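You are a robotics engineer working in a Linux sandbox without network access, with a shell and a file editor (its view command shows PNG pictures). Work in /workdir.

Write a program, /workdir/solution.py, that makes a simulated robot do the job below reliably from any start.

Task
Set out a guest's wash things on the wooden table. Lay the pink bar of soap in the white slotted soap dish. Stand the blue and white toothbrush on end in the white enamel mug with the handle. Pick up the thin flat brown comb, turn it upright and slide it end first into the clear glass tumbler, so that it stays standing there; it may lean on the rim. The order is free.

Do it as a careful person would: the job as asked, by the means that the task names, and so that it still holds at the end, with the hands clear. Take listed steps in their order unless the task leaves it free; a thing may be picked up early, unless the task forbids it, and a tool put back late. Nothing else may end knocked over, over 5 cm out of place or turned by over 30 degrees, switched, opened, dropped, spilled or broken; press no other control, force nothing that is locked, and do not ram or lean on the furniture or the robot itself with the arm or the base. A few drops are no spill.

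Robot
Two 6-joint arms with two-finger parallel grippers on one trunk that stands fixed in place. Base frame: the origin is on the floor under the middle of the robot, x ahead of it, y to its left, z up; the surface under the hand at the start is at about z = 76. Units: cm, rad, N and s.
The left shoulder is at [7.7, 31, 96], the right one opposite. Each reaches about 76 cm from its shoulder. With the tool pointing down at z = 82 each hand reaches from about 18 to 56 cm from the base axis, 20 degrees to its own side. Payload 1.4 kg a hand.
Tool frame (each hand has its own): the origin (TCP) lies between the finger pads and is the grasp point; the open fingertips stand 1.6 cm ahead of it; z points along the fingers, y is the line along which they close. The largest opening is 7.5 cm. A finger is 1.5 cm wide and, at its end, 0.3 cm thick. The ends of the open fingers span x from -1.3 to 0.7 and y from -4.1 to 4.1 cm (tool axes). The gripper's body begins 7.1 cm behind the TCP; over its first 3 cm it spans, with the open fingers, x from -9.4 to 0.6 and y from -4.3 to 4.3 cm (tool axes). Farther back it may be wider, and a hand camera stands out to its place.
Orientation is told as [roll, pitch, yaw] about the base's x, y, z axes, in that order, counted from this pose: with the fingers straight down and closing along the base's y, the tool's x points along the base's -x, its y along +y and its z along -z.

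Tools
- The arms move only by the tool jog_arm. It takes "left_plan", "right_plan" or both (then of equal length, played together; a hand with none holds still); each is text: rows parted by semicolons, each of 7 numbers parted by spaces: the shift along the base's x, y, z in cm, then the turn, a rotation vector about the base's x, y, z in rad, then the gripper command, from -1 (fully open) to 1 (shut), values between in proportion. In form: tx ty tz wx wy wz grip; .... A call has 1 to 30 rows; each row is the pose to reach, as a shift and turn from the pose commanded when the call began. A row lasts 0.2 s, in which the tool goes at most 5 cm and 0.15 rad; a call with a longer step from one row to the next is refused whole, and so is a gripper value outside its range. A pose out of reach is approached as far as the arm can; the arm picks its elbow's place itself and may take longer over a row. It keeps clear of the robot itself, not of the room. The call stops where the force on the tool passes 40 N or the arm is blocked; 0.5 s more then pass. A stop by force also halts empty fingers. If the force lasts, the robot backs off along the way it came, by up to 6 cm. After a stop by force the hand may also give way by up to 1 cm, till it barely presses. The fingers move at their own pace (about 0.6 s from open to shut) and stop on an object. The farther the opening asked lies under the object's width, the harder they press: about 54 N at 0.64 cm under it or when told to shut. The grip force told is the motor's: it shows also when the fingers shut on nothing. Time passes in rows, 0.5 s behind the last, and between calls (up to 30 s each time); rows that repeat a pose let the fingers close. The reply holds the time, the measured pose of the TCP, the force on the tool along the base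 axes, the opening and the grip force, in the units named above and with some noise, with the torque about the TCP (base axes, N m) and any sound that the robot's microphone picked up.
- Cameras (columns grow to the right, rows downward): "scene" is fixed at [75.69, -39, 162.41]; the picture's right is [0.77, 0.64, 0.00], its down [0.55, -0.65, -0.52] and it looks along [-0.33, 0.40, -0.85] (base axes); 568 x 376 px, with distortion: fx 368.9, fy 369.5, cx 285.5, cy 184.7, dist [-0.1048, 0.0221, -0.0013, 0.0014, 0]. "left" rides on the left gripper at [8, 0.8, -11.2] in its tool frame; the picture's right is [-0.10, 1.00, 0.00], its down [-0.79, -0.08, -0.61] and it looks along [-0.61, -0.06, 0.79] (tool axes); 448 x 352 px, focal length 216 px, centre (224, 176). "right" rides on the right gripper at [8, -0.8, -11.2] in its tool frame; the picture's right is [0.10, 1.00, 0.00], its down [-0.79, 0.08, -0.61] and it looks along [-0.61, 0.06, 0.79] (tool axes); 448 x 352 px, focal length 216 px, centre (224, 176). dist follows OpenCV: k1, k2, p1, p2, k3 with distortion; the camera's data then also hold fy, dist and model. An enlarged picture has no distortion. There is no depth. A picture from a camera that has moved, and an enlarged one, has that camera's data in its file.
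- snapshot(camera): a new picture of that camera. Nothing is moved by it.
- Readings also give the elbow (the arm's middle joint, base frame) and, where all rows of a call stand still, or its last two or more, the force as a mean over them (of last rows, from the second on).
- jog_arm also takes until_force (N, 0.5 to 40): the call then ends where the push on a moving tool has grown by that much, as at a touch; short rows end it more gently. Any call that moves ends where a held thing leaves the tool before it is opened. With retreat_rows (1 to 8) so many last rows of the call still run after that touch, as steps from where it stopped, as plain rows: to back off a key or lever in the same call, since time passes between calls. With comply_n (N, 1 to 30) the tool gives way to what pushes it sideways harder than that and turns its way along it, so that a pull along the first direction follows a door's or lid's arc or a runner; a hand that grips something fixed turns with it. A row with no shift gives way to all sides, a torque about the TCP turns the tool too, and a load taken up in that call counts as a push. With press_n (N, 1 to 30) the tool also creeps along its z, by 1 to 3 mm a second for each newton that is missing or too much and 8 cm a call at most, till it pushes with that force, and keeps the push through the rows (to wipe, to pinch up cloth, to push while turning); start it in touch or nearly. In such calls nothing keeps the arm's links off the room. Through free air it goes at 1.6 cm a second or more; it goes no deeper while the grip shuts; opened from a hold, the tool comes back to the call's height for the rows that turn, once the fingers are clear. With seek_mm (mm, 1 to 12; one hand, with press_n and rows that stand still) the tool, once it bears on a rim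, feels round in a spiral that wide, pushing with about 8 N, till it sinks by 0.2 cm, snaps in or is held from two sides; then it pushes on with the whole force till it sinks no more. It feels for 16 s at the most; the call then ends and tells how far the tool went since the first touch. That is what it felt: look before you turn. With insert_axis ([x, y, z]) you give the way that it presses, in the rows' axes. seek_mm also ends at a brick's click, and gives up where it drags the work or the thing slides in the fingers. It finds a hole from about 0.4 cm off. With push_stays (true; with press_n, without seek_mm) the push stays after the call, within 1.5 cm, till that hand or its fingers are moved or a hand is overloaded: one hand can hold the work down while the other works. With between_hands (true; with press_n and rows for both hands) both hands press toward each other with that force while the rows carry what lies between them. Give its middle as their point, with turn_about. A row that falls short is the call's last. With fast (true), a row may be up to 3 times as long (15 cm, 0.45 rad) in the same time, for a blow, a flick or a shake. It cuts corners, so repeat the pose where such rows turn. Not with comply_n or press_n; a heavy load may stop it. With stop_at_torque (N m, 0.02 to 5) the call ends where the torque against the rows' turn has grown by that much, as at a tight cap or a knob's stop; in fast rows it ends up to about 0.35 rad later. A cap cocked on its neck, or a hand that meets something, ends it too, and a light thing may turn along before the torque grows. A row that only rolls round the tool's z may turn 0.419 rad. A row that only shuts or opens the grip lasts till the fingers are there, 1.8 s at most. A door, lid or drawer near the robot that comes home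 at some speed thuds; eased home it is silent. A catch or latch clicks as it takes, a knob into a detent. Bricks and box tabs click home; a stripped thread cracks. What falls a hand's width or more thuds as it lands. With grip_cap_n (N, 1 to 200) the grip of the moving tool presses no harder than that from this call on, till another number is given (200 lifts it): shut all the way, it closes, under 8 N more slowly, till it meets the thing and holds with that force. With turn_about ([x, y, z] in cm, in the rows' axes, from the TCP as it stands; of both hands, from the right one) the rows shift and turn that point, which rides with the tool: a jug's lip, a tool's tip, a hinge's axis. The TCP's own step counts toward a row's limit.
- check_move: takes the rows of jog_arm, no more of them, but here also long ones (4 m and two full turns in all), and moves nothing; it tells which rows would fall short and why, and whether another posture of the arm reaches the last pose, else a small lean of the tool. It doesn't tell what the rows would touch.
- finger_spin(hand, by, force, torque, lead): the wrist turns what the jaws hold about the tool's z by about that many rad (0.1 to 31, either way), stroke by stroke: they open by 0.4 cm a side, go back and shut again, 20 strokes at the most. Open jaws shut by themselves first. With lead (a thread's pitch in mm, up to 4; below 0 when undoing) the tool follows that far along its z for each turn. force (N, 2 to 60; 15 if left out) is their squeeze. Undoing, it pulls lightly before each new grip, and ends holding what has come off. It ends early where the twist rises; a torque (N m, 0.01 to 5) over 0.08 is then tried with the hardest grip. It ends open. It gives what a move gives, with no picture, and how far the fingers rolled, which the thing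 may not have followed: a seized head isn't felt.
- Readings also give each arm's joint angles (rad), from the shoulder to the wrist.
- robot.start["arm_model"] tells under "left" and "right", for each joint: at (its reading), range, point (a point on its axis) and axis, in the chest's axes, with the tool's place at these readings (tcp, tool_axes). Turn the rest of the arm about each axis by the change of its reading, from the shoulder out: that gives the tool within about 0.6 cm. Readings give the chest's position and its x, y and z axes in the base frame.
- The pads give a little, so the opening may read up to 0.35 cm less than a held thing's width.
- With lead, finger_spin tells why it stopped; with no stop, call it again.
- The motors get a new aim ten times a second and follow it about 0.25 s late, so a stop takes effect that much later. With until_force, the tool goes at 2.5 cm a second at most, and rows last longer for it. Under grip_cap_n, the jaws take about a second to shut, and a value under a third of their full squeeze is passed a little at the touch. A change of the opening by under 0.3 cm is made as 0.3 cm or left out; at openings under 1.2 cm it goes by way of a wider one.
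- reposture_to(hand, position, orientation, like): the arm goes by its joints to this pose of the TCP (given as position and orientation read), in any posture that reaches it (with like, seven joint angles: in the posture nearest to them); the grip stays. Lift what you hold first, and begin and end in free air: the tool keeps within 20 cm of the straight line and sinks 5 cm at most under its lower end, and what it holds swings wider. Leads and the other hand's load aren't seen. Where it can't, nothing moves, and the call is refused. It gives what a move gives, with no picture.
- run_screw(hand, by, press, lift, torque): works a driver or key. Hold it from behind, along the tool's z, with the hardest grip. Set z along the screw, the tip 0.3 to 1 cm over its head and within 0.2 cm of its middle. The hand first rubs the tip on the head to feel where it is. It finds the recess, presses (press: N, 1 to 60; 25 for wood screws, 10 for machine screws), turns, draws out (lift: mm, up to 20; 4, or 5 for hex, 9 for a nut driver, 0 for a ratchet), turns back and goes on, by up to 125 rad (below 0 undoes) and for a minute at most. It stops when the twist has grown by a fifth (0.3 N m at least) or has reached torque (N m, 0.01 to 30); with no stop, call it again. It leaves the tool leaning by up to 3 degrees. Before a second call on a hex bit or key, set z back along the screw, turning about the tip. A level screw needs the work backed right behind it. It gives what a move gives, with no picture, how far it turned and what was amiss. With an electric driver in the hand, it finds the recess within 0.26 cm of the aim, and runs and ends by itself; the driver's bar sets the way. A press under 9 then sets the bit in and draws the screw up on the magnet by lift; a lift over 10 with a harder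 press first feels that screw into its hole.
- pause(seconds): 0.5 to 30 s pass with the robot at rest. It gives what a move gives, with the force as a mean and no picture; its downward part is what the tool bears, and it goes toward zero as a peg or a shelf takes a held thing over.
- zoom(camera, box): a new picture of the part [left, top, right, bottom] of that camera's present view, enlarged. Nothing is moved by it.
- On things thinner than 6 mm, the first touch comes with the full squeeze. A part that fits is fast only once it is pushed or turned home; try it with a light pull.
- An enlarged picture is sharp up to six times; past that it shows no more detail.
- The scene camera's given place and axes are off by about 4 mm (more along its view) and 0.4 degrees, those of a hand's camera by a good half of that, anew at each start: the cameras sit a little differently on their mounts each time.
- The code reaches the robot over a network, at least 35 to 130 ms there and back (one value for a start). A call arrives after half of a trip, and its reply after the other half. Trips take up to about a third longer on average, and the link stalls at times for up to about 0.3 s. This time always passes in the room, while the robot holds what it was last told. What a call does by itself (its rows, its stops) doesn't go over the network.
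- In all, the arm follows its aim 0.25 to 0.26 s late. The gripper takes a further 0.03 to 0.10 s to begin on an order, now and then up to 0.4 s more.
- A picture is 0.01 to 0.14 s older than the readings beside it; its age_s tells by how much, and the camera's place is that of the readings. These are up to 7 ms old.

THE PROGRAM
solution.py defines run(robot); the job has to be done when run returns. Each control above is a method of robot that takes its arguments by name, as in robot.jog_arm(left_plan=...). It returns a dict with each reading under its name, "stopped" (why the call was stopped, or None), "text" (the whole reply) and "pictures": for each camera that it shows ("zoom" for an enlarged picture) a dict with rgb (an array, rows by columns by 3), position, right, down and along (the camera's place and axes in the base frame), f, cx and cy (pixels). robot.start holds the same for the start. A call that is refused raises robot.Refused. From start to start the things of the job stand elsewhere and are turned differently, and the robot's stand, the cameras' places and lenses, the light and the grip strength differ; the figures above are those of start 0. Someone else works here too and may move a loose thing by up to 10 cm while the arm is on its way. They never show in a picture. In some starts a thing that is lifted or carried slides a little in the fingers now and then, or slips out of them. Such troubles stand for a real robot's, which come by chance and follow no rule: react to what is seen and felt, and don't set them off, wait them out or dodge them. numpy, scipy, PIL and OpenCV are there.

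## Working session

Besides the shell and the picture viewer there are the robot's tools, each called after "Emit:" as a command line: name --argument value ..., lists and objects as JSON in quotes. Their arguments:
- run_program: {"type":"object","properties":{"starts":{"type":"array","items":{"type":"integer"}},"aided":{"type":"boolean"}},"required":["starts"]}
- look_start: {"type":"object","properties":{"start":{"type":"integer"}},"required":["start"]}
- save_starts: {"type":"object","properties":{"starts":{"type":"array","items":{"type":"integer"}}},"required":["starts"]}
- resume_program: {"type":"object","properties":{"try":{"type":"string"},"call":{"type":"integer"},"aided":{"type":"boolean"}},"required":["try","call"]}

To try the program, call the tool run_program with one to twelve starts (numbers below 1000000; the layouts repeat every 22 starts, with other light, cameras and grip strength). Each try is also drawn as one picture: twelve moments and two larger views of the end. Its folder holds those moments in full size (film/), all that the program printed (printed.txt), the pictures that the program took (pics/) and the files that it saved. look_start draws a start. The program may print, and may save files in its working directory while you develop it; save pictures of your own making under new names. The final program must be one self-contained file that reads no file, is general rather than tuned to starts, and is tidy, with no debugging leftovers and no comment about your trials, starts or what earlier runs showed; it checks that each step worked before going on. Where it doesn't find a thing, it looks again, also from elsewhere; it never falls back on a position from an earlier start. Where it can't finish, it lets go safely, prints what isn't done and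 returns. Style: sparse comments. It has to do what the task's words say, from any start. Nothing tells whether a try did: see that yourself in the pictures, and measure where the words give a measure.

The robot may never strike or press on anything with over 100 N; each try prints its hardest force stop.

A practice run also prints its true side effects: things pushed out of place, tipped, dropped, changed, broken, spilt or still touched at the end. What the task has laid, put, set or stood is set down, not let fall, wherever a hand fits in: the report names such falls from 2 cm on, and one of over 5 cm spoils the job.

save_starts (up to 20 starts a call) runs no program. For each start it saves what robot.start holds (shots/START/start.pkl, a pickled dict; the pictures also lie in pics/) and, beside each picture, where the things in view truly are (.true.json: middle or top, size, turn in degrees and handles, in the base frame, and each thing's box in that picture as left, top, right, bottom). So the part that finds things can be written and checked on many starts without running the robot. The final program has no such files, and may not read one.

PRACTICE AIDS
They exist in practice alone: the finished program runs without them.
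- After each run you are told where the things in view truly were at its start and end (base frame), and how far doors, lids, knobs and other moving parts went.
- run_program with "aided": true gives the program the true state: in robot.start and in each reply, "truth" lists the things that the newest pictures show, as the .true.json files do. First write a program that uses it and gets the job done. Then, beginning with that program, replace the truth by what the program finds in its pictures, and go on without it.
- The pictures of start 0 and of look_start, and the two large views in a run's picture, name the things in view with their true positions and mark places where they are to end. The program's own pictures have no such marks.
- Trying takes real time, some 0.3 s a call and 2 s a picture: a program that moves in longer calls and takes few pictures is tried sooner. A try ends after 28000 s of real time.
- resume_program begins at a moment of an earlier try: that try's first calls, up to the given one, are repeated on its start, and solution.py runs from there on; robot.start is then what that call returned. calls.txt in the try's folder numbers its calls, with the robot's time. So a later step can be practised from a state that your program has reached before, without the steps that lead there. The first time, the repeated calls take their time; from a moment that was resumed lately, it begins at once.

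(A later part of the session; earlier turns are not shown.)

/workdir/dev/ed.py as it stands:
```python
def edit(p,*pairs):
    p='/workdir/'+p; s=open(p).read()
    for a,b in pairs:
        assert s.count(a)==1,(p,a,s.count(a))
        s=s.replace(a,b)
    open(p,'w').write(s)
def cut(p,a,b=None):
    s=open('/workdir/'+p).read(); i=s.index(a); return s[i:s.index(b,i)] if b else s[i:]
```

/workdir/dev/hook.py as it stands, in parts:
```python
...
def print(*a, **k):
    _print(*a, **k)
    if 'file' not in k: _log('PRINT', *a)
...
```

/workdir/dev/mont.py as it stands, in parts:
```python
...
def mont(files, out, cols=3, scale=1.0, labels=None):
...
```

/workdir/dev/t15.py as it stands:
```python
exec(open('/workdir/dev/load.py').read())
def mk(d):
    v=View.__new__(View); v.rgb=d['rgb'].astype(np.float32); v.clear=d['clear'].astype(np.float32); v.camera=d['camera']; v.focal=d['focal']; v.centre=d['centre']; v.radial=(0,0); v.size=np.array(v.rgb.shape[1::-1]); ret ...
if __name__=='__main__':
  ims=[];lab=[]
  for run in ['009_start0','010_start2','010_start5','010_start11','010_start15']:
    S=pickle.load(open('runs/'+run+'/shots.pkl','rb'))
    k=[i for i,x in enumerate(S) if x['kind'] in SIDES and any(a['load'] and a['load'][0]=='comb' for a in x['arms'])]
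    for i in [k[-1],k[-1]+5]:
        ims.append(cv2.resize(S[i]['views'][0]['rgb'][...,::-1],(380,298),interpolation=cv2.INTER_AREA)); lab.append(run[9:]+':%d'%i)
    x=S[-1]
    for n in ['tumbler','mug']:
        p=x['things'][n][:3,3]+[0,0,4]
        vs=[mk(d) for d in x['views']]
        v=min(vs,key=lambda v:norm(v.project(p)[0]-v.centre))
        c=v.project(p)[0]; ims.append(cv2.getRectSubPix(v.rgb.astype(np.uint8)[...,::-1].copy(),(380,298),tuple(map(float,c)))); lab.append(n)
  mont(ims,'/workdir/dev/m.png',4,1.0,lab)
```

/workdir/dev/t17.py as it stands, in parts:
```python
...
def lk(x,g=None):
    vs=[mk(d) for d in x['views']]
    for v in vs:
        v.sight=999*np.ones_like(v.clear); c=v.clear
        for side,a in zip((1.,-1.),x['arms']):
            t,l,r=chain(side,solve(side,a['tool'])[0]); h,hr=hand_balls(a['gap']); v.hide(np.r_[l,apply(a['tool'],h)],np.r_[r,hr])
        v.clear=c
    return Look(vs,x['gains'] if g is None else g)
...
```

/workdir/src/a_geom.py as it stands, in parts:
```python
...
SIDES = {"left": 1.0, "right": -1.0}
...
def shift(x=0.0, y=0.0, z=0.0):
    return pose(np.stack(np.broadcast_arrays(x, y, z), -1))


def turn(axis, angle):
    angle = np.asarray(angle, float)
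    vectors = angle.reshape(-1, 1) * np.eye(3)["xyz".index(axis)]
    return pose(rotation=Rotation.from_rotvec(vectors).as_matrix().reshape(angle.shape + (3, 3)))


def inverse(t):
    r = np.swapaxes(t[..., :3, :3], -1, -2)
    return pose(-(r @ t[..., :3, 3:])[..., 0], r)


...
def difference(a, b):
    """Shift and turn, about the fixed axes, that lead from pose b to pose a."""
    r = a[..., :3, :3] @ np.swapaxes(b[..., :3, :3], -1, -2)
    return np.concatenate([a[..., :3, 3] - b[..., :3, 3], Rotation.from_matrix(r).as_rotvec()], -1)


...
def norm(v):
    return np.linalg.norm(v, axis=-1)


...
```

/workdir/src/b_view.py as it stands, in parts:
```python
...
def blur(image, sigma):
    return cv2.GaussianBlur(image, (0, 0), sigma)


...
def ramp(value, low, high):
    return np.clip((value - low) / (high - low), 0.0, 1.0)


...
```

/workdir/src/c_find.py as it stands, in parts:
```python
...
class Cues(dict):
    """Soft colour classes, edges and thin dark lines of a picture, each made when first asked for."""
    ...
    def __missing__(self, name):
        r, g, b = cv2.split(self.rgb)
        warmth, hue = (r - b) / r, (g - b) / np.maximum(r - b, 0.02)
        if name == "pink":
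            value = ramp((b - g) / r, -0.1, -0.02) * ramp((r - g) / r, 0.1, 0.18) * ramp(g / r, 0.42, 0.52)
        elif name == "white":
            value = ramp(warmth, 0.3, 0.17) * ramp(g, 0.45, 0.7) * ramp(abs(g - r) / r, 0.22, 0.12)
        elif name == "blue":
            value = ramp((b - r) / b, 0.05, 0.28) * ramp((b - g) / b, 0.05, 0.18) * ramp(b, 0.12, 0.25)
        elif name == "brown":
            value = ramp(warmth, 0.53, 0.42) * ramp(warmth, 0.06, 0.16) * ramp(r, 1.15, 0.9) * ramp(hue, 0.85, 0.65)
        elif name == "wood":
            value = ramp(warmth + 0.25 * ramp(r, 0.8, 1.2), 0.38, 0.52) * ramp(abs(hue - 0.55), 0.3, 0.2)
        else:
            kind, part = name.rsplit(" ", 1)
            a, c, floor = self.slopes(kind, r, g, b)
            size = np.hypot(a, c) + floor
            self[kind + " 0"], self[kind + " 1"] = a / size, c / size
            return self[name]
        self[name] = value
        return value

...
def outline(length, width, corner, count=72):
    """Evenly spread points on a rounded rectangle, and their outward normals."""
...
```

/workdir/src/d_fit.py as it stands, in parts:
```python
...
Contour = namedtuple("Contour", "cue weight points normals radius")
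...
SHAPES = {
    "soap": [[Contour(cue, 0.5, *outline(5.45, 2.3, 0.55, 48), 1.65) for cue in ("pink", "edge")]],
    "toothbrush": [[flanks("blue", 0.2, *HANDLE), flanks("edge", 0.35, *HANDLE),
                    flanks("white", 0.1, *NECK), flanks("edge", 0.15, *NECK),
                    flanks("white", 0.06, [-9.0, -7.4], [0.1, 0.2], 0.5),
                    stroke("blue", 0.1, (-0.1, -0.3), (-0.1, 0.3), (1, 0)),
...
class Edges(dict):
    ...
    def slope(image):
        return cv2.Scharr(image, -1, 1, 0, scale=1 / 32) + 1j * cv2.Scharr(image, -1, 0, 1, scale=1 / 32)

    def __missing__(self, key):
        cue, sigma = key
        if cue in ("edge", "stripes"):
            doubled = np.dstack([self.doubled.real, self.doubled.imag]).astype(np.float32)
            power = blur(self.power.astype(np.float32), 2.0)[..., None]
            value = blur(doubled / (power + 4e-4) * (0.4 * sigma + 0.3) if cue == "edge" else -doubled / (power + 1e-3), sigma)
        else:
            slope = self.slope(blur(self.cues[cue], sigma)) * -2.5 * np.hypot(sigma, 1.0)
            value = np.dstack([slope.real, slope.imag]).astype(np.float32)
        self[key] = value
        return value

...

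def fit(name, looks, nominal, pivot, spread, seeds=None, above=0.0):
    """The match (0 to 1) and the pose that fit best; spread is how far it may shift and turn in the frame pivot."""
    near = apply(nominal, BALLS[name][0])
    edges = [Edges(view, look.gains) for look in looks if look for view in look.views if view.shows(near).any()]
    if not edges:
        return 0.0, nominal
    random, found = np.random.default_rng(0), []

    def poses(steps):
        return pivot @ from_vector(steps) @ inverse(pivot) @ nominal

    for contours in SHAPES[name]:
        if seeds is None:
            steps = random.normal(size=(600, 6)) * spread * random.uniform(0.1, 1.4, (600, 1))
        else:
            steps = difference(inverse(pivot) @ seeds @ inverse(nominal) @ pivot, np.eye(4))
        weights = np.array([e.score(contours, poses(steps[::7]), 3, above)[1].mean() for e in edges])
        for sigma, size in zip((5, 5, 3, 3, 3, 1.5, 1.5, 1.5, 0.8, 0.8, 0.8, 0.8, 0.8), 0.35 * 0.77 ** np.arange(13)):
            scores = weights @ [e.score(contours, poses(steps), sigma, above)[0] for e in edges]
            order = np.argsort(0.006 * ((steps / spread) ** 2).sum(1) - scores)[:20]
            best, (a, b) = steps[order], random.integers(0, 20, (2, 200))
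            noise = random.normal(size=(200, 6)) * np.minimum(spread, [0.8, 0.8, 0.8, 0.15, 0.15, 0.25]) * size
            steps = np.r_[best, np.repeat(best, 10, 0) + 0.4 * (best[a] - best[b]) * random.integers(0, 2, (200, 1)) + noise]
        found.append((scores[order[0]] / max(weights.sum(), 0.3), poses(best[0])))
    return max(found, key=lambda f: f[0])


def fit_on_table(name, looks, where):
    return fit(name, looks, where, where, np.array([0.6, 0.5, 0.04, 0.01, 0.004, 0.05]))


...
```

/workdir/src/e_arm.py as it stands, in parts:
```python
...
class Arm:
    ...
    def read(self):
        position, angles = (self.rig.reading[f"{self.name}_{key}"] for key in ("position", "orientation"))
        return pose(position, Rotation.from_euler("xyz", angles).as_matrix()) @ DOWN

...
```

```bash
cd /workdir && python - <<'E'
exec(open('/workdir/dev/ed.py').read())
F='src/d_fit.py'
edit(F,("def fit(name, looks, nominal, pivot, spread, seeds=None, above=0.0):","def fit(name, looks, nominal, pivot, spread, seeds=None, above=0.0, more=()):"),
("    for contours in SHAPES[name]:\n","    for shape in SHAPES[name]:\n        contours = [*shape, *more]\n"),
('''    return fit(name, looks, where, where, np.array([0.6, 0.5, 0.04, 0.01, 0.004, 0.05]))''','''    more = [Contour("dull", 0.9, *outline(17.5, 3.9, 0.4), 0.0)] if name == "comb" else []
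    return fit(name, looks, where, where, np.array([0.6, 0.5, 0.04, 0.01, 0.004, 0.05]), more=more)'''),
('''            slope = self.slope(blur(self.cues[cue], sigma)) * -2.5 * np.hypot(sigma, 1.0)''','''            slope = self.slope(blur(self.cues[cue], sigma)) * -2.5 * np.hypot(sigma, 1.0)'''))
edit('src/c_find.py',('''        elif name == "wood":''','''        elif name == "dull":
            value = -1.6 * np.log(np.maximum(r - b, 0) + 0.08) * ramp(warmth, 0.0, 0.15)
        elif name == "wood":'''))
E
cat > dev/t22.py <<'E'
import sys; a=sys.argv; sys.argv=['x']; exec(open('/workdir/dev/t17.py').read()); sys.argv=a
name='comb'; ims=[]
for run in sys.argv[1:]:
    S=pickle.load(open(run+'/shots.pkl','rb')); o=run[5:]
    k=next(i for i,x in enumerate(S) if len(x['things'])==6); P=S[k]['things'][name]
    s,Q=fit_on_table(name,[lk(S[0])],P); o+=' tab %.2f/%.2f'%(s,max(fit_on_table(name,[lk(S[0])],P@shift(0,t))[0] for t in (-7,7))); n=0
    for i,x in enumerate(S):
        if x['kind'] in SIDES and name in x['things'] and i>8:
            a=x['arms'][x['kind']=='right']
            if norm(a['tool'][:2,3]-P[:2,3])<9.5 and a['tool'][2,3]<87 and not a['load'] and n<2 and a['gap']>6.3 and a['gap']<7:
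                l=lk(x); s,Q=fit_on_table(name,[l],P); d=difference(inverse(P)@Q,np.eye(4)); n+=1
                neg=[fit_on_table(name,[l],P@shift(*t)@turn('z',r)) for t,r in (((0,6),0),((-4,-5),.3),((4,5),-.3))]
                o+=' | %d %.2f (%.1f %.1f %.0f) neg '%(i,s,d[0],d[1],57*d[5])+' '.join('%.2f'%f[0] for f in neg)
                if n==1:
                    c=Cues(l.views[0].rgb*l.gains); ims+=[cv2.resize((np.dstack([c['brown']]*3)*255).astype(np.uint8),(224,176))]
    print(o)
mont(ims,'/workdir/dev/m.png',7,1.0,list(range(len(ims))))
E
R="runs/013_start4 runs/013_start10 runs/013_start16 runs/010_start5 runs/010_start15 runs/010_start2 runs/009_start0"; python dev/t22.py $R; sed -i 's/Contour("dull"/Contour("brown"/' src/d_fit.py;  python dev/t22.py $R
```

```text
013_start4 tab 0.55/0.02 | 34 0.63 (-0.1 -0.0 0) neg 0.04 0.10 0.02 | 35 0.57 (-0.1 -0.0 -0) neg 0.01 0.16 0.02
013_start10 tab 0.45/0.09 | 31 0.50 (0.2 0.0 -0) neg 0.07 0.05 0.01 | 38 0.51 (0.1 0.0 -0) neg 0.07 0.07 0.01
013_start16 tab 0.30/0.25 | 80 0.42 (-0.1 -0.1 1) neg 0.06 0.07 0.07 | 82 0.44 (0.4 -0.4 1) neg 0.22 0.13 0.09
010_start5 tab 0.45/0.08 | 35 0.61 (-0.1 0.0 0) neg 0.06 0.07 0.04 | 37 0.58 (0.0 0.0 0) neg 0.10 0.10 0.04
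010_start15 tab 0.44/0.24 | 35 0.47 (-0.2 0.1 0) neg 0.32 -0.00 0.30 | 37 0.48 (-0.1 0.1 1) neg 0.16 0.01 0.21
010_start2 tab 0.50/0.03 | 35 0.53 (-0.2 -0.0 0) neg 0.04 0.11 0.03 | 37 0.49 (-0.6 0.1 1) neg 0.08 0.11 0.04
009_start0 tab 0.54/0.07 | 33 0.48 (0.0 0.0 0) neg 0.05 0.08 0.01 | 35 0.49 (-0.0 0.0 0) neg 0.10 0.08 0.05
013_start4 tab 0.65/0.02 | 34 0.67 (-0.0 -0.1 0) neg 0.03 0.09 0.02 | 35 0.63 (0.0 -0.0 -0) neg 0.02 0.15 0.01
013_start10 tab 0.51/0.11 | 31 0.61 (0.1 0.0 -0) neg 0.07 0.04 0.02 | 38 0.61 (0.2 0.0 -0) neg 0.07 0.05 0.02
013_start16 tab 0.43/0.22 | 80 0.43 (-0.1 -0.1 1) neg 0.21 0.04 0.03 | 82 0.46 (0.4 -0.4 1) neg 0.21 0.08 0.03
010_start5 tab 0.52/0.07 | 35 0.50 (-0.1 0.0 0) neg 0.05 0.08 0.02 | 37 0.48 (-0.3 0.0 0) neg 0.07 0.13 0.04
010_start15 tab 0.45/0.16 | 35 0.52 (-0.1 0.1 1) neg 0.08 0.01 0.20 | 37 0.48 (-0.1 0.2 1) neg 0.11 0.01 0.16
010_start2 tab 0.42/0.03 | 35 0.53 (-0.2 -0.0 0) neg 0.06 0.11 0.04 | 37 0.51 (-0.4 0.2 0) neg 0.07 0.11 0.04
009_start0 tab 0.55/0.08 | 33 0.51 (0.0 -0.0 1) neg 0.04 0.07 0.01 | 35 0.51 (0.0 0.0 0) neg 0.08 0.09 0.04
```

View /workdir/dev/m.png

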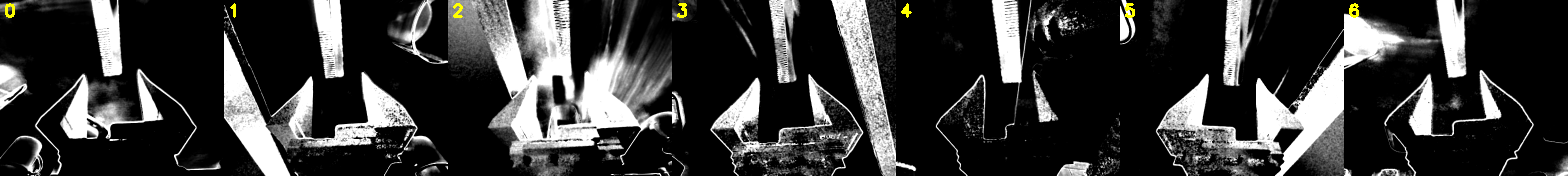

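```bash
cd /workdir && ls -la . src dev && wc -l src/*.py && cat build.sh && cat src/a_geom.py src/b_view.py
```

```text
.:
total 120
drwxr-xr-x  8 agent agent  4096 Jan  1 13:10 .
drwxr-xr-x 22 root  root   4096 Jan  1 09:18 ..
-rwxr-xr-x  1 agent agent   229 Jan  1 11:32 build.sh
drwxr-xr-x  2 agent agent  4096 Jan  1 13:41 dev
drwxr-xr-x  2 agent agent  4096 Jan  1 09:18 pics
drwxr-xr-x 36 agent agent  4096 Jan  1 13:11 runs
drwxr-xr-x 42 agent agent  4096 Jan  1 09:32 shots
-rw-r--r--  1 agent agent 82478 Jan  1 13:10 solution.py
drwxr-xr-x  2 agent agent  4096 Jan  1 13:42 src
drwxr-xr-x  3 agent agent  4096 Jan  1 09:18 start0

dev:
total 9548
drwxr-xr-x 2 agent agent    4096 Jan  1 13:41 .
drwxr-xr-x 8 agent agent    4096 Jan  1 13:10 ..
-rw-r--r-- 1 agent agent    3932 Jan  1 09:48 base.py
-rw-r--r-- 1 agent agent    1258 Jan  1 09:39 e1.py
-rw-r--r-- 1 agent agent    1202 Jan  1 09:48 e2.py
-rw-r--r-- 1 agent agent    1332 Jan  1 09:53 e3.py
-rw-r--r-- 1 agent agent     286 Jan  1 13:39 ed.py
-rw-r--r-- 1 agent agent    1366 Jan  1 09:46 fit.py
-rw-r--r-- 1 agent agent    4546 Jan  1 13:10 hook.py
-rw-r--r-- 1 agent agent    1394 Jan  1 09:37 kin.py
-rwxr-xr-x 1 agent agent     235 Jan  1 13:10 lg.sh
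-rw-r--r-- 1 agent agent    2201 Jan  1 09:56 load.py
-rw-r--r-- 1 agent agent  259149 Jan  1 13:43 m.png
-rw-r--r-- 1 agent agent 3918212 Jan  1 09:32 m0.png
-rw-r--r-- 1 agent agent 1977586 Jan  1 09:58 m1.png
-rw-r--r-- 1 agent agent 3447017 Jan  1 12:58 m2.png
-rw-r--r-- 1 agent agent     750 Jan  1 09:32 mont.py
-rw-r--r-- 1 agent agent    5744 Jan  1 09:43 reg.py
-rw-r--r-- 1 agent agent     554 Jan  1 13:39 show.py
-rw-r--r-- 1 agent agent    1509 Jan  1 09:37 t1.py
-rw-r--r-- 1 agent agent     502 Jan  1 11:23 t10.py
-rw-r--r-- 1 agent agent    1306 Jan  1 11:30 t11.py
-rw-r--r-- 1 agent agent     632 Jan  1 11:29 t12.py
-rw-r--r-- 1 agent agent     902 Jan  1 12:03 t13.py
-rw-r--r-- 1 agent agent     908 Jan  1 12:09 t14.py
-rw-r--r-- 1 agent agent    1111 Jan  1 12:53 t15.py
-rw-r--r-- 1 agent agent    1019 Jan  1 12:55 t16.py
-rw-r--r-- 1 agent agent    2587 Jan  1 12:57 t17.py
-rw-r--r-- 1 agent agent     914 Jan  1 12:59 t18.py
-rw-r--r-- 1 agent agent    1017 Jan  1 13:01 t19.py
-rw-r--r-- 1 agent agent    1125 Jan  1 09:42 t2.py
-rw-r--r-- 1 agent agent    1456 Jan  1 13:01 t20.py
-rw-r--r-- 1 agent agent    1430 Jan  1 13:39 t21.py
-rw-r--r-- 1 agent agent    1239 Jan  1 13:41 t22.py
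-rw-r--r-- 1 agent agent    1088 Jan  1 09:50 t3.py
-rw-r--r-- 1 agent agent     425 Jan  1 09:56 t4.py
-rw-r--r-- 1 agent agent     823 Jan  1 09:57 t5.py
-rw-r--r-- 1 agent agent     985 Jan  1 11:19 t6.py
-rw-r--r-- 1 agent agent     476 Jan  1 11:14 t7.py
-rw-r--r-- 1 agent agent     650 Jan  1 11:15 t8.py
-rw-r--r-- 1 agent agent     737 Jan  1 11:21 t9.py
-rw-r--r-- 1 agent agent     702 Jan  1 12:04 x1.py
-rw-r--r-- 1 agent agent     775 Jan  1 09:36 zero.py

src:
total 108
drwxr-xr-x 2 agent agent  4096 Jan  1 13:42 .
drwxr-xr-x 8 agent agent  4096 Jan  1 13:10 ..
-rw-r--r-- 1 agent agent  6662 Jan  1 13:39 a_geom.py
-rw-r--r-- 1 agent agent 12077 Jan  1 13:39 b_view.py
-rw-r--r-- 1 agent agent  9462 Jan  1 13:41 c_find.py
-rw-r--r-- 1 agent agent  8321 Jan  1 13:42 d_fit.py
-rw-r--r-- 1 agent agent  5055 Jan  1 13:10 d_world.py
-rw-r--r-- 1 agent agent  8352 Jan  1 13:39 e_arm.py
-rw-r--r-- 1 agent agent  8347 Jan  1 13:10 f_plan.py
-rw-r--r-- 1 agent agent  4814 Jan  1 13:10 g_eyes.py
-rw-r--r-- 1 agent agent 15967 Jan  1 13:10 h_job.py
  155 src/a_geom.py
  243 src/b_view.py
  185 src/c_find.py
  152 src/d_fit.py
  102 src/d_world.py
  168 src/e_arm.py
  165 src/f_plan.py
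   91 src/g_eyes.py
  356 src/h_job.py
 1617 total
#!/bin/bash
cd /workdir
if [ "$1" = final ]; then cat src/*.py > solution.py; else cat src/*.py dev/hook.py $1 > solution.py; fi
python -m py_compile solution.py && wc -l solution.py; rm -rf __pycache__; df -h /workdir | tail -1
"""Lay the soap in its dish, stand the toothbrush in the mug and the comb in the tumbler.

The scene camera maps the table. Hand pictures are matched to the wood grain of that map, which
calibrates the arms. Lengths are in cm, poses are 4 x 4 matrices in the frame of the map.
"""
import copy
from collections import namedtuple
from contextlib import suppress

import cv2
import numpy as np
from scipy import ndimage, optimize
from scipy.sparse import csgraph
from scipy.spatial.transform import Rotation

TABLE = 76.0
SIDES = {"left": 1.0, "right": -1.0}
UP = np.array([0.0, 0.0, 1.0])
DOWN = np.diag([-1.0, 1.0, -1.0, 1.0])
FULL_GAP = 7.5

JOINT_LOW = np.array([-2.583, -1.536, 0.035, -1.536, 0.035, -2.059])
JOINT_HIGH = np.array([3.019, 2.059, 3.054, 1.536, 3.107, 2.059])
UPPER_ARM, FOREARM, ELBOW_BEND, WRIST_LINK = 26.4, np.hypot(24.5, 6.0), np.arctan2(6.0, 24.5), 7.4
WRIST_TO_TCP = np.array([4.4, 0.0, 16.63])
LINK_BALLS, HAND_END = 17, 71
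FINGER_TIP = np.array([[0.6, 0.0, 1.55], [-0.7, 0.0, 1.55]])


class Trouble(Exception):
    """A step did not work out."""


class Stopped(Trouble):
    """A move ended early."""


class Hopeless(Trouble):
    """Trying the same step again would not help."""


# ---------------------------------------------------------------- geometry

def pose(position=(0.0, 0.0, 0.0), rotation=np.eye(3)):
    position, rotation = np.asarray(position, float), np.asarray(rotation, float)
    out = np.zeros(np.broadcast_shapes(position.shape[:-1], rotation.shape[:-2]) + (4, 4))
    out[..., :3, :3], out[..., :3, 3], out[..., 3, 3] = rotation, position, 1.0
    return out


def shift(x=0.0, y=0.0, z=0.0):
    return pose(np.stack(np.broadcast_arrays(x, y, z), -1))


def turn(axis, angle):
    angle = np.asarray(angle, float)
    vectors = angle.reshape(-1, 1) * np.eye(3)["xyz".index(axis)]
    return pose(rotation=Rotation.from_rotvec(vectors).as_matrix().reshape(angle.shape + (3, 3)))


def inverse(t):
    r = np.swapaxes(t[..., :3, :3], -1, -2)
    return pose(-(r @ t[..., :3, 3:])[..., 0], r)


def apply(t, points):
    return points @ np.swapaxes(t[..., :3, :3], -1, -2) + t[..., None, :3, 3]


def from_vector(v):
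    return pose(v[..., :3], Rotation.from_rotvec(v[..., 3:]).as_matrix())


def difference(a, b):
    """Shift and turn, about the fixed axes, that lead from pose b to pose a."""
    r = a[..., :3, :3] @ np.swapaxes(b[..., :3, :3], -1, -2)
    return np.concatenate([a[..., :3, 3] - b[..., :3, 3], Rotation.from_matrix(r).as_rotvec()], -1)


def displaced(t, v):
    return pose(t[:3, 3] + v[..., :3], Rotation.from_rotvec(v[..., 3:]).as_matrix() @ t[:3, :3])


def between(a, b, count):
    return displaced(a, np.linspace(0, 1, count + 1)[1:, None] * difference(b, a))


def grid(*axes):
    return np.stack(np.meshgrid(*axes, indexing="ij"), -1).reshape(-1, len(axes)).astype(float)


def norm(v):
    return np.linalg.norm(v, axis=-1)


# ---------------------------------------------------------------- kinematics

def chain(side, q):
    """Tool pose and the balls (centres, radii) that cover the links."""
    sin, cos = (lambda a: np.sin(a)[..., None]), (lambda a: np.cos(a)[..., None])
    swing, bend, roll = -side * q[..., 0], side * (q[..., 4] - np.pi / 2), -side * q[..., 5]
    out = cos(swing) * [1, 0, 0] + sin(swing) * [0, 1, 0]
    across = np.cross(UP, out)
    slope = q[..., 1] + q[..., 2]
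    pitch = slope - np.pi / 2 + q[..., 3]
    shoulder = np.array([6.0, 30.0 * side, 96.0]) + 2.0 * out
    elbow = shoulder + UPPER_ARM * (sin(q[..., 1]) * out + cos(q[..., 1]) * UP)
    wrist = elbow + FOREARM * (sin(slope - ELBOW_BEND) * out + cos(slope - ELBOW_BEND) * UP)
    link, inward = cos(pitch) * out - sin(pitch) * UP, -sin(pitch) * out - cos(pitch) * UP
    centre = wrist + WRIST_LINK * link
    z = cos(bend) * link + sin(bend) * across
    x = cos(roll) * inward + sin(roll) * np.cross(z, inward)
    rotation = np.stack([x, np.cross(z, x), z], -1)
    knee = wrist - 21.0 * (sin(slope) * out + cos(slope) * UP)
    balls = [(shoulder - 7.0 * UP - 2.0 * out, 4.5)]
    balls += [(shoulder + (elbow - shoulder) * t, 4.6) for t in np.linspace(0, 1, 6)]
    balls += [(knee + (wrist - knee) * t, 4.3) for t in np.linspace(0, 1, 6)]
    balls += [(centre - 4.5 * inward, 4.3), (centre, 3.7), (centre + 3.5 * z, 3.2), (centre + 6.5 * z, 3.2)]
    return (pose(centre + rotation @ WRIST_TO_TCP, rotation),
            np.stack([b[0] for b in balls], -2), np.array([b[1] for b in balls]))


def solve(side, tool):
    """Joint angles for a tool pose, and the room (rad) that is left to the nearest limit."""
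    x, y, z = (tool[..., :3, i] for i in range(3))
    centre = tool[..., :3, 3] - tool[..., :3, :3] @ WRIST_TO_TCP - [6.0, 30.0 * side, 96.0]
    swing = np.arctan2(centre[..., 1], centre[..., 0])
    c, s = np.cos(swing), np.sin(swing)
    pitch = np.arctan2(-z[..., 2], z[..., 0] * c + z[..., 1] * s)
    bend = np.arcsin(np.clip(z[..., 1] * c - z[..., 0] * s, -1, 1))
    reach = norm(centre[..., :2]) - 2.0 - WRIST_LINK * np.cos(pitch)
    rise = centre[..., 2] + WRIST_LINK * np.sin(pitch)
    fold = np.arccos(np.clip((reach ** 2 + rise ** 2 - UPPER_ARM ** 2 - FOREARM ** 2)
                             / (2 * UPPER_ARM * FOREARM), -1, 1))
    lift = np.arctan2(reach, rise) - np.arctan2(FOREARM * np.sin(fold), UPPER_ARM + FOREARM * np.cos(fold))
    inward = np.stack([-np.sin(pitch) * c, -np.sin(pitch) * s, -np.cos(pitch)], -1)
    roll = np.arctan2(-(inward * y).sum(-1), (inward * x).sum(-1))
    q = np.stack([-side * swing, lift, fold + ELBOW_BEND, pitch - lift - fold - ELBOW_BEND + np.pi / 2,
                  np.pi / 2 + side * bend, -side * roll], -1)
    room = np.minimum(q - JOINT_LOW, JOINT_HIGH - q).min(-1)
    return q, np.minimum(room, 0.6 * (fold - 0.2))


def hand_balls(gap):
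    """Balls (centres, radii) in the tool frame that cover the fingers, the gripper and its camera."""
    finger = [(0.3, 1.15, 0.35), (-0.4, 1.15, 0.35), (0.2, 0.2, 0.45), (-1.1, 0.2, 0.45), (0.1, -1.0, 0.55),
              (-1.0, -1.0, 0.55), (-2.1, -1.0, 0.55), (-0.1, -2.4, 0.8), (-1.6, -2.4, 0.8), (-3.1, -2.4, 0.8),
              (-0.4, -4.2, 1.15), (-2.4, -4.2, 1.15), (-4.4, -4.2, 1.15), (-0.4, -6.2, 1.6), (-3.0, -6.2, 1.6),
              (-5.6, -6.0, 1.6), (-8.2, -6.7, 1.6)]
    balls = [(x, s * (gap / 2 + 0.8 * r - 0.12), z, r) for x, z, r in finger for s in (-1, 1)]
    balls += [(x, y, -8.2, 1.7) for x in (-8.2, -5.7, -3.1, -0.6) for y in (-3.3, -1.1, 1.1, 3.3)]
    balls += [(8.7, 0.0, -12.1, 2.2), (5.4, 0.0, -12.3, 1.4), (2.7, 0.0, -12.3, 1.4), (0.0, 0.0, -12.3, 1.4)]
    balls = np.array(balls)
    return balls[:, :3], balls[:, 3]


# ---------------------------------------------------------------- pictures

def blur(image, sigma):
    return cv2.GaussianBlur(image, (0, 0), sigma)


def disc(size):
    return cv2.getStructuringElement(cv2.MORPH_ELLIPSE, (size, size))


def ramp(value, low, high):
    return np.clip((value - low) / (high - low), 0.0, 1.0)


def wood_mask(rgb):
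    r, g, b = cv2.split(blur(rgb, 1.2) + 2.0)
    hue = (g - b) / np.maximum(r - b, 1.0)
    return ((r - b) / r > 0.25) & (hue > 0.28) & (hue < 0.78) & (r > 25)


def grain_of(rgb):
    """Log brightness, with a good part of the white glare taken out."""
    return np.log(np.maximum(rgb @ np.float32([0.6, 0.4, -0.5]), 0.0) + 8.0)


class View:
    """A picture, the pose of its camera, the pixels that the robot does not hide and how far each one sees."""

    def __init__(self, picture):
        self.rgb = np.asarray(picture["rgb"], np.float32)
        axes = np.stack([picture["right"], picture["down"], picture["along"]], 1)
        self.camera = pose(picture["position"], Rotation.from_matrix(axes).as_matrix())
        self.focal = np.array([picture["f"], picture.get("fy", picture["f"])])
        self.centre = np.array([picture["cx"], picture["cy"]]) - 0.5
        self.radial = picture.get("dist", (0.0, 0.0))[:2]
        self.size = np.array(self.rgb.shape[1::-1])
        self.clear = np.ones(self.rgb.shape[:2], np.float32)
        self.sight = 999 * self.clear

    def project(self, points):
        d = (points - self.camera[:3, 3]) @ self.camera[:3, :3]
        xy = d[..., :2] / np.maximum(d[..., 2:], 1e-2)
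        if any(self.radial):
            r2 = np.minimum((xy ** 2).sum(-1, keepdims=True), 1.5)
            xy = xy * (1 + self.radial[0] * r2 + self.radial[1] * r2 ** 2)
        return np.where(d[..., 2:] > 0.5, np.clip(self.centre + self.focal * xy, -9e3, 9e3), -9e3), d[..., 2]

    def sample(self, image, points):
        uv = self.project(points)[0].astype(np.float32)
        return cv2.remap(image, uv, None, cv2.INTER_LINEAR)

    def shows(self, points):
        """Which of the points lie in the picture and not behind an arm."""
        return self.sample(self.sight, points[None])[0] > np.abs(self.project(points)[1])

    def hide(self, centres, radii):
        d = (centres - self.camera[:3, 3]) @ self.camera[:3, :3]
        ahead = (norm(d) > radii + 1.5) & (d[:, 2] > 0)
        d, radii, rays = d[ahead].astype(np.float32), radii[ahead], self.rays(2)
        hit = (rays / norm(rays)[..., None]) @ d.T > np.sqrt(norm(d) ** 2 - (1.08 * radii) ** 2)
        hidden = cv2.dilate(hit.any(-1).astype(np.uint8), disc(3))
        sight = np.where(hit & (radii > 1.65), d[:, 2], np.float32(999)).min(-1, initial=999)
        self.clear = self.clear * (1 - cv2.resize(hidden, tuple(self.size), interpolation=cv2.INTER_NEAREST))
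        self.sight = np.minimum(self.sight, cv2.resize(sight, tuple(self.size), interpolation=cv2.INTER_NEAREST))

    def rays(self, step, pad=0):
        u, v = np.meshgrid(*[(np.arange(-pad, n // step + pad) + 0.5) * step - 0.5 for n in self.size])
        return np.dstack([(u - self.centre[0]) / self.focal[0], (v - self.centre[1]) / self.focal[1],
                          np.ones_like(u)]).astype(np.float32)


class Area:
    """A level rectangle of square cells; rows run along x and columns along y."""

    def __init__(self, low, high, cell):
        self.low, self.cell = np.array(low, float), cell
        self.shape = tuple(np.ceil((np.array(high) - self.low) / cell).astype(int))

    def points(self, z):
        xy = np.stack(np.indices(self.shape), -1) * self.cell + self.low
        return np.dstack([xy, np.full(self.shape, z)])

    def pixels(self, points):
        return ((points[..., :2] - self.low) / self.cell)[..., ::-1].astype(np.float32)

    def flatten(self, views, z):
        """The views laid onto the plane at height z, and how sharply (0 to 1) they show each cell."""
        total, weight, sharp = np.zeros(self.shape + (3,), np.float32), *np.zeros((2,) + self.shape, np.float32)
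        row, column = np.indices(self.shape, np.float32)
        for view in views:
            plane = inverse(view.camera)[:3] @ [[0, self.cell, self.low[0]], [self.cell, 0, self.low[1]],
                                                [0, 0, z], [0, 0, 1]]
            lens = np.array([[view.focal[0], 0, view.centre[0]], [0, view.focal[1], view.centre[1]], [0, 0, 1]])
            inner = cv2.distanceTransform(np.pad(view.clear, 1).astype(np.uint8), cv2.DIST_L2, 3)[1:-1, 1:-1]
            seen = cv2.warpPerspective(np.dstack([view.rgb, ramp(inner, 1, 20)]), lens @ plane, self.shape[::-1],
                                       flags=cv2.INTER_LINEAR | cv2.WARP_INVERSE_MAP)
            a, b, c = plane[2].astype(np.float32)
            depth = a * column + b * row + c
            cover = seen[..., 3] * (depth > 2)
            detail = float(view.focal[0] * max(view.camera[2, 3] - z, 0)) / np.maximum(depth, 2) ** 2
            total += seen[..., :3] * cover[..., None]
            weight += cover
            sharp = np.maximum(sharp, ramp(detail, 1.5, 5.5) * (cover > 0.02))
        return total / np.maximum(weight, 1e-6)[..., None], sharp


WORK_LOW, WORK_HIGH = (8.0, -62.0), (90.0, 60.0)


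# ---------------------------------------------------------------- camera pose from the wood grain

def band_pass(image, mask, fine, coarse):
    mask = mask.astype(np.float32)

    def mean(values, sigma):
        return blur(values * mask, sigma) / (blur(mask, sigma) + 1e-4)

    detail = (mean(image, fine) - mean(image, coarse)) * mask
    power = mean(detail ** 2, 2 * coarse)
    return detail / np.sqrt(power + 0.5 * (power * mask).sum() / (mask.sum() + 1) + 1e-9)


def shrink(image, mask, step):
    size = (image.shape[1] // step, image.shape[0] // step)
    weight = cv2.resize(mask, size, interpolation=cv2.INTER_AREA)
    return cv2.resize(image * mask, size, interpolation=cv2.INTER_AREA) / np.maximum(weight, 1e-3), weight > 0.7


def bare_wood(rgb, seen, size):
    mask = cv2.morphologyEx((wood_mask(rgb) & seen).astype(np.uint8), cv2.MORPH_OPEN, disc(2 * size - 1))
    return cv2.erode(mask, disc(size)).astype(np.float32)


class GrainMap:
    def __init__(self, views):
        self.area = Area(WORK_LOW, WORK_HIGH, 0.1)
        rgb, seen = self.area.flatten(views, TABLE)
        mask = bare_wood(rgb, seen > 0, 5)
        layers = np.dstack([grain_of(rgb) * mask, mask])
        self.levels = {step: blur(layers, 0.75 * step) for step in (1, 2, 4)}

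    def render(self, camera, rays, step):
        d = rays @ camera[:3, :3].T.astype(np.float32)
        depth = (TABLE - camera[2, 3]) / np.minimum(d[..., 2], -0.05)
        seen = cv2.remap(self.levels[step], self.area.pixels(camera[:3, 3] + depth[..., None] * d), None,
                         cv2.INTER_LINEAR)
        return seen[..., 0] / np.maximum(seen[..., 1], 1e-3), (seen[..., 1] > 0.7) & (d[..., 2] < -0.3), depth

    def align(self, view, grain, mask, camera, step, rounds):
        """Gauss-Newton steps on the camera's pose; gives the pose, the match and its uncertainty."""
        image, mask = shrink(grain, mask, step)
        rays, fine = view.rays(step), {4: 0.9, 2: 1.0, 1: 1.2}[step]
        prior = np.diag(1 / np.array([1.5, 1.5, 1.5, 0.07, 0.07, 0.07]) ** 2)
        for _ in range(rounds):
            model, covered, depth = self.render(camera, rays, step)
            both = mask & covered
            use = cv2.erode(both.astype(np.uint8), disc(3), borderValue=0) > 0
            if use.sum() * step ** 2 < 5000:
                return camera, 0.0, np.inf
            seen, model = (band_pass(i, both, fine, 4 * fine) for i in (image, model))
            gy, gx = (g[use] * view.focal[0] / step for g in np.gradient(model))
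            ray, seen, model = rays[use], seen[use], model[use]
            match = float(seen @ model / np.sqrt((seen @ seen) * (model @ model) + 1e-9))
            normal = np.stack([gx, gy, -gx * ray[:, 0] - gy * ray[:, 1]], 1) * max(match, 0.5)
            jacobian = np.hstack([normal / depth[use][:, None], np.cross(ray, normal)]).astype(float)
            error = seen - model * max(match, 0.5)
            weight = 1 / (1 + error ** 2)
            weight /= np.mean(weight * error ** 2) * 12 * fine ** 2
            moved = difference(inverse(view.camera) @ camera, np.eye(4))
            hessian = (jacobian.T * weight) @ jacobian + prior
            change = 1.3 * np.linalg.solve(hessian, (jacobian.T * weight) @ error - prior @ moved)
            camera = camera @ from_vector(change)
            if norm(change[:3]) < 0.006 * step and norm(change[3:]) < 0.0003 * step:
                break
        return camera, match, np.sqrt(np.trace(np.linalg.inv(hessian)[:3, :3]))

    def register(self, view, span):
        """The real pose of a camera that is turned by up to span degrees from view.camera, or None."""
        grain, mask = grain_of(view.rgb), bare_wood(view.rgb, view.clear > 0, 3)
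        image, used = shrink(grain, mask, 4)
        image, pad = band_pass(image, used, 0.9, 3.5), 24
        used[::2, 1::2] = used[1::2, ::2] = False
        if used.sum() < 200:
            return None
        model, covered, _ = self.render(view.camera, view.rays(4, pad), 4)
        model = np.dstack([band_pass(model, covered, 0.9, 3.5), covered.astype(np.float32)])
        tilts = np.arange(-span, span + 0.1)
        turns = np.radians(grid(tilts, tilts, 1.75 * np.arange(-(span // 2.5), span // 2.5 + 0.1)))
        rays, seen, scores = view.rays(4)[used], image[used], []
        for part in np.array_split(turns, len(turns) // 400 + 1):
            d = rays @ Rotation.from_rotvec(-part).as_matrix().astype(np.float32)
            uv = d[..., :2] / d[..., 2:] * view.focal / 4 + (view.centre + 0.5) / 4 + pad - 0.5
            value, cover = cv2.split(cv2.remap(model, uv.astype(np.float32), None, cv2.INTER_LINEAR))
            scores.append(value @ seen * np.sqrt(cover.mean(1) / ((value ** 2).sum(1) * (cover @ seen ** 2) + 1e-6)))
        scores, found = np.concatenate(scores), []
        for _ in range(4):
            best = turns[np.argmax(scores)]
            found.append(self.align(view, grain, mask, view.camera @ from_vector(np.r_[0, 0, 0, best]), 4, 12))
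            scores[norm(turns - best) < 0.05] = -1
        camera = max(found, key=lambda f: f[1])[0]
        for step, rounds in ((2, 12), (1, 6)):
            camera, match, spread = self.align(view, grain, mask, camera, step, rounds)
        return camera if match > 0.42 and spread < 0.25 else None


class Calibration:
    """Joint offsets, the map's offset from the base frame and the hand camera's mounting error."""

    SPREAD = np.repeat([0.012, 0.045, 0.7, 0.01, 0.17, 0.004], 3)
    NOISE = np.repeat([0.12, 0.005], 3)

    def __init__(self, side):
        self.side, self.samples = side, []
        self.set(np.zeros(18))

    def set(self, values):
        middle = shift(40.0, 0.0, TABLE)
        self.values, self.offsets = values, values[:6]
        self.frame = middle @ from_vector(values[6:12]) @ inverse(middle)
        self.mount = from_vector(values[12:])

    def tool(self, q):
        return self.frame @ chain(self.side, q + self.offsets)[0]

    def joints(self, tool):
        q, room = solve(self.side, inverse(self.frame) @ tool)
        q = q - self.offsets
        return q, np.minimum(room, np.minimum(q - JOINT_LOW, JOINT_HIGH - q).min(-1))

    def add(self, q, seen):
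        """Refit with one more tool pose as seen by the hand camera; the newest counts most."""
        self.samples.append((q, seen))
        angles, poses = (np.array(column) for column in zip(*self.samples))
        weight = np.r_[np.ones(len(angles) - 1), 2.5][:, None]

        def misfit(values):
            self.set(values)
            error = difference(poses, self.tool(angles) @ self.mount) / self.NOISE
            return np.r_[(weight * error / (1 + (error / 3) ** 2) ** 0.25).ravel(), values / self.SPREAD]

        self.set(optimize.least_squares(misfit, self.values, x_scale=self.SPREAD).x)
```

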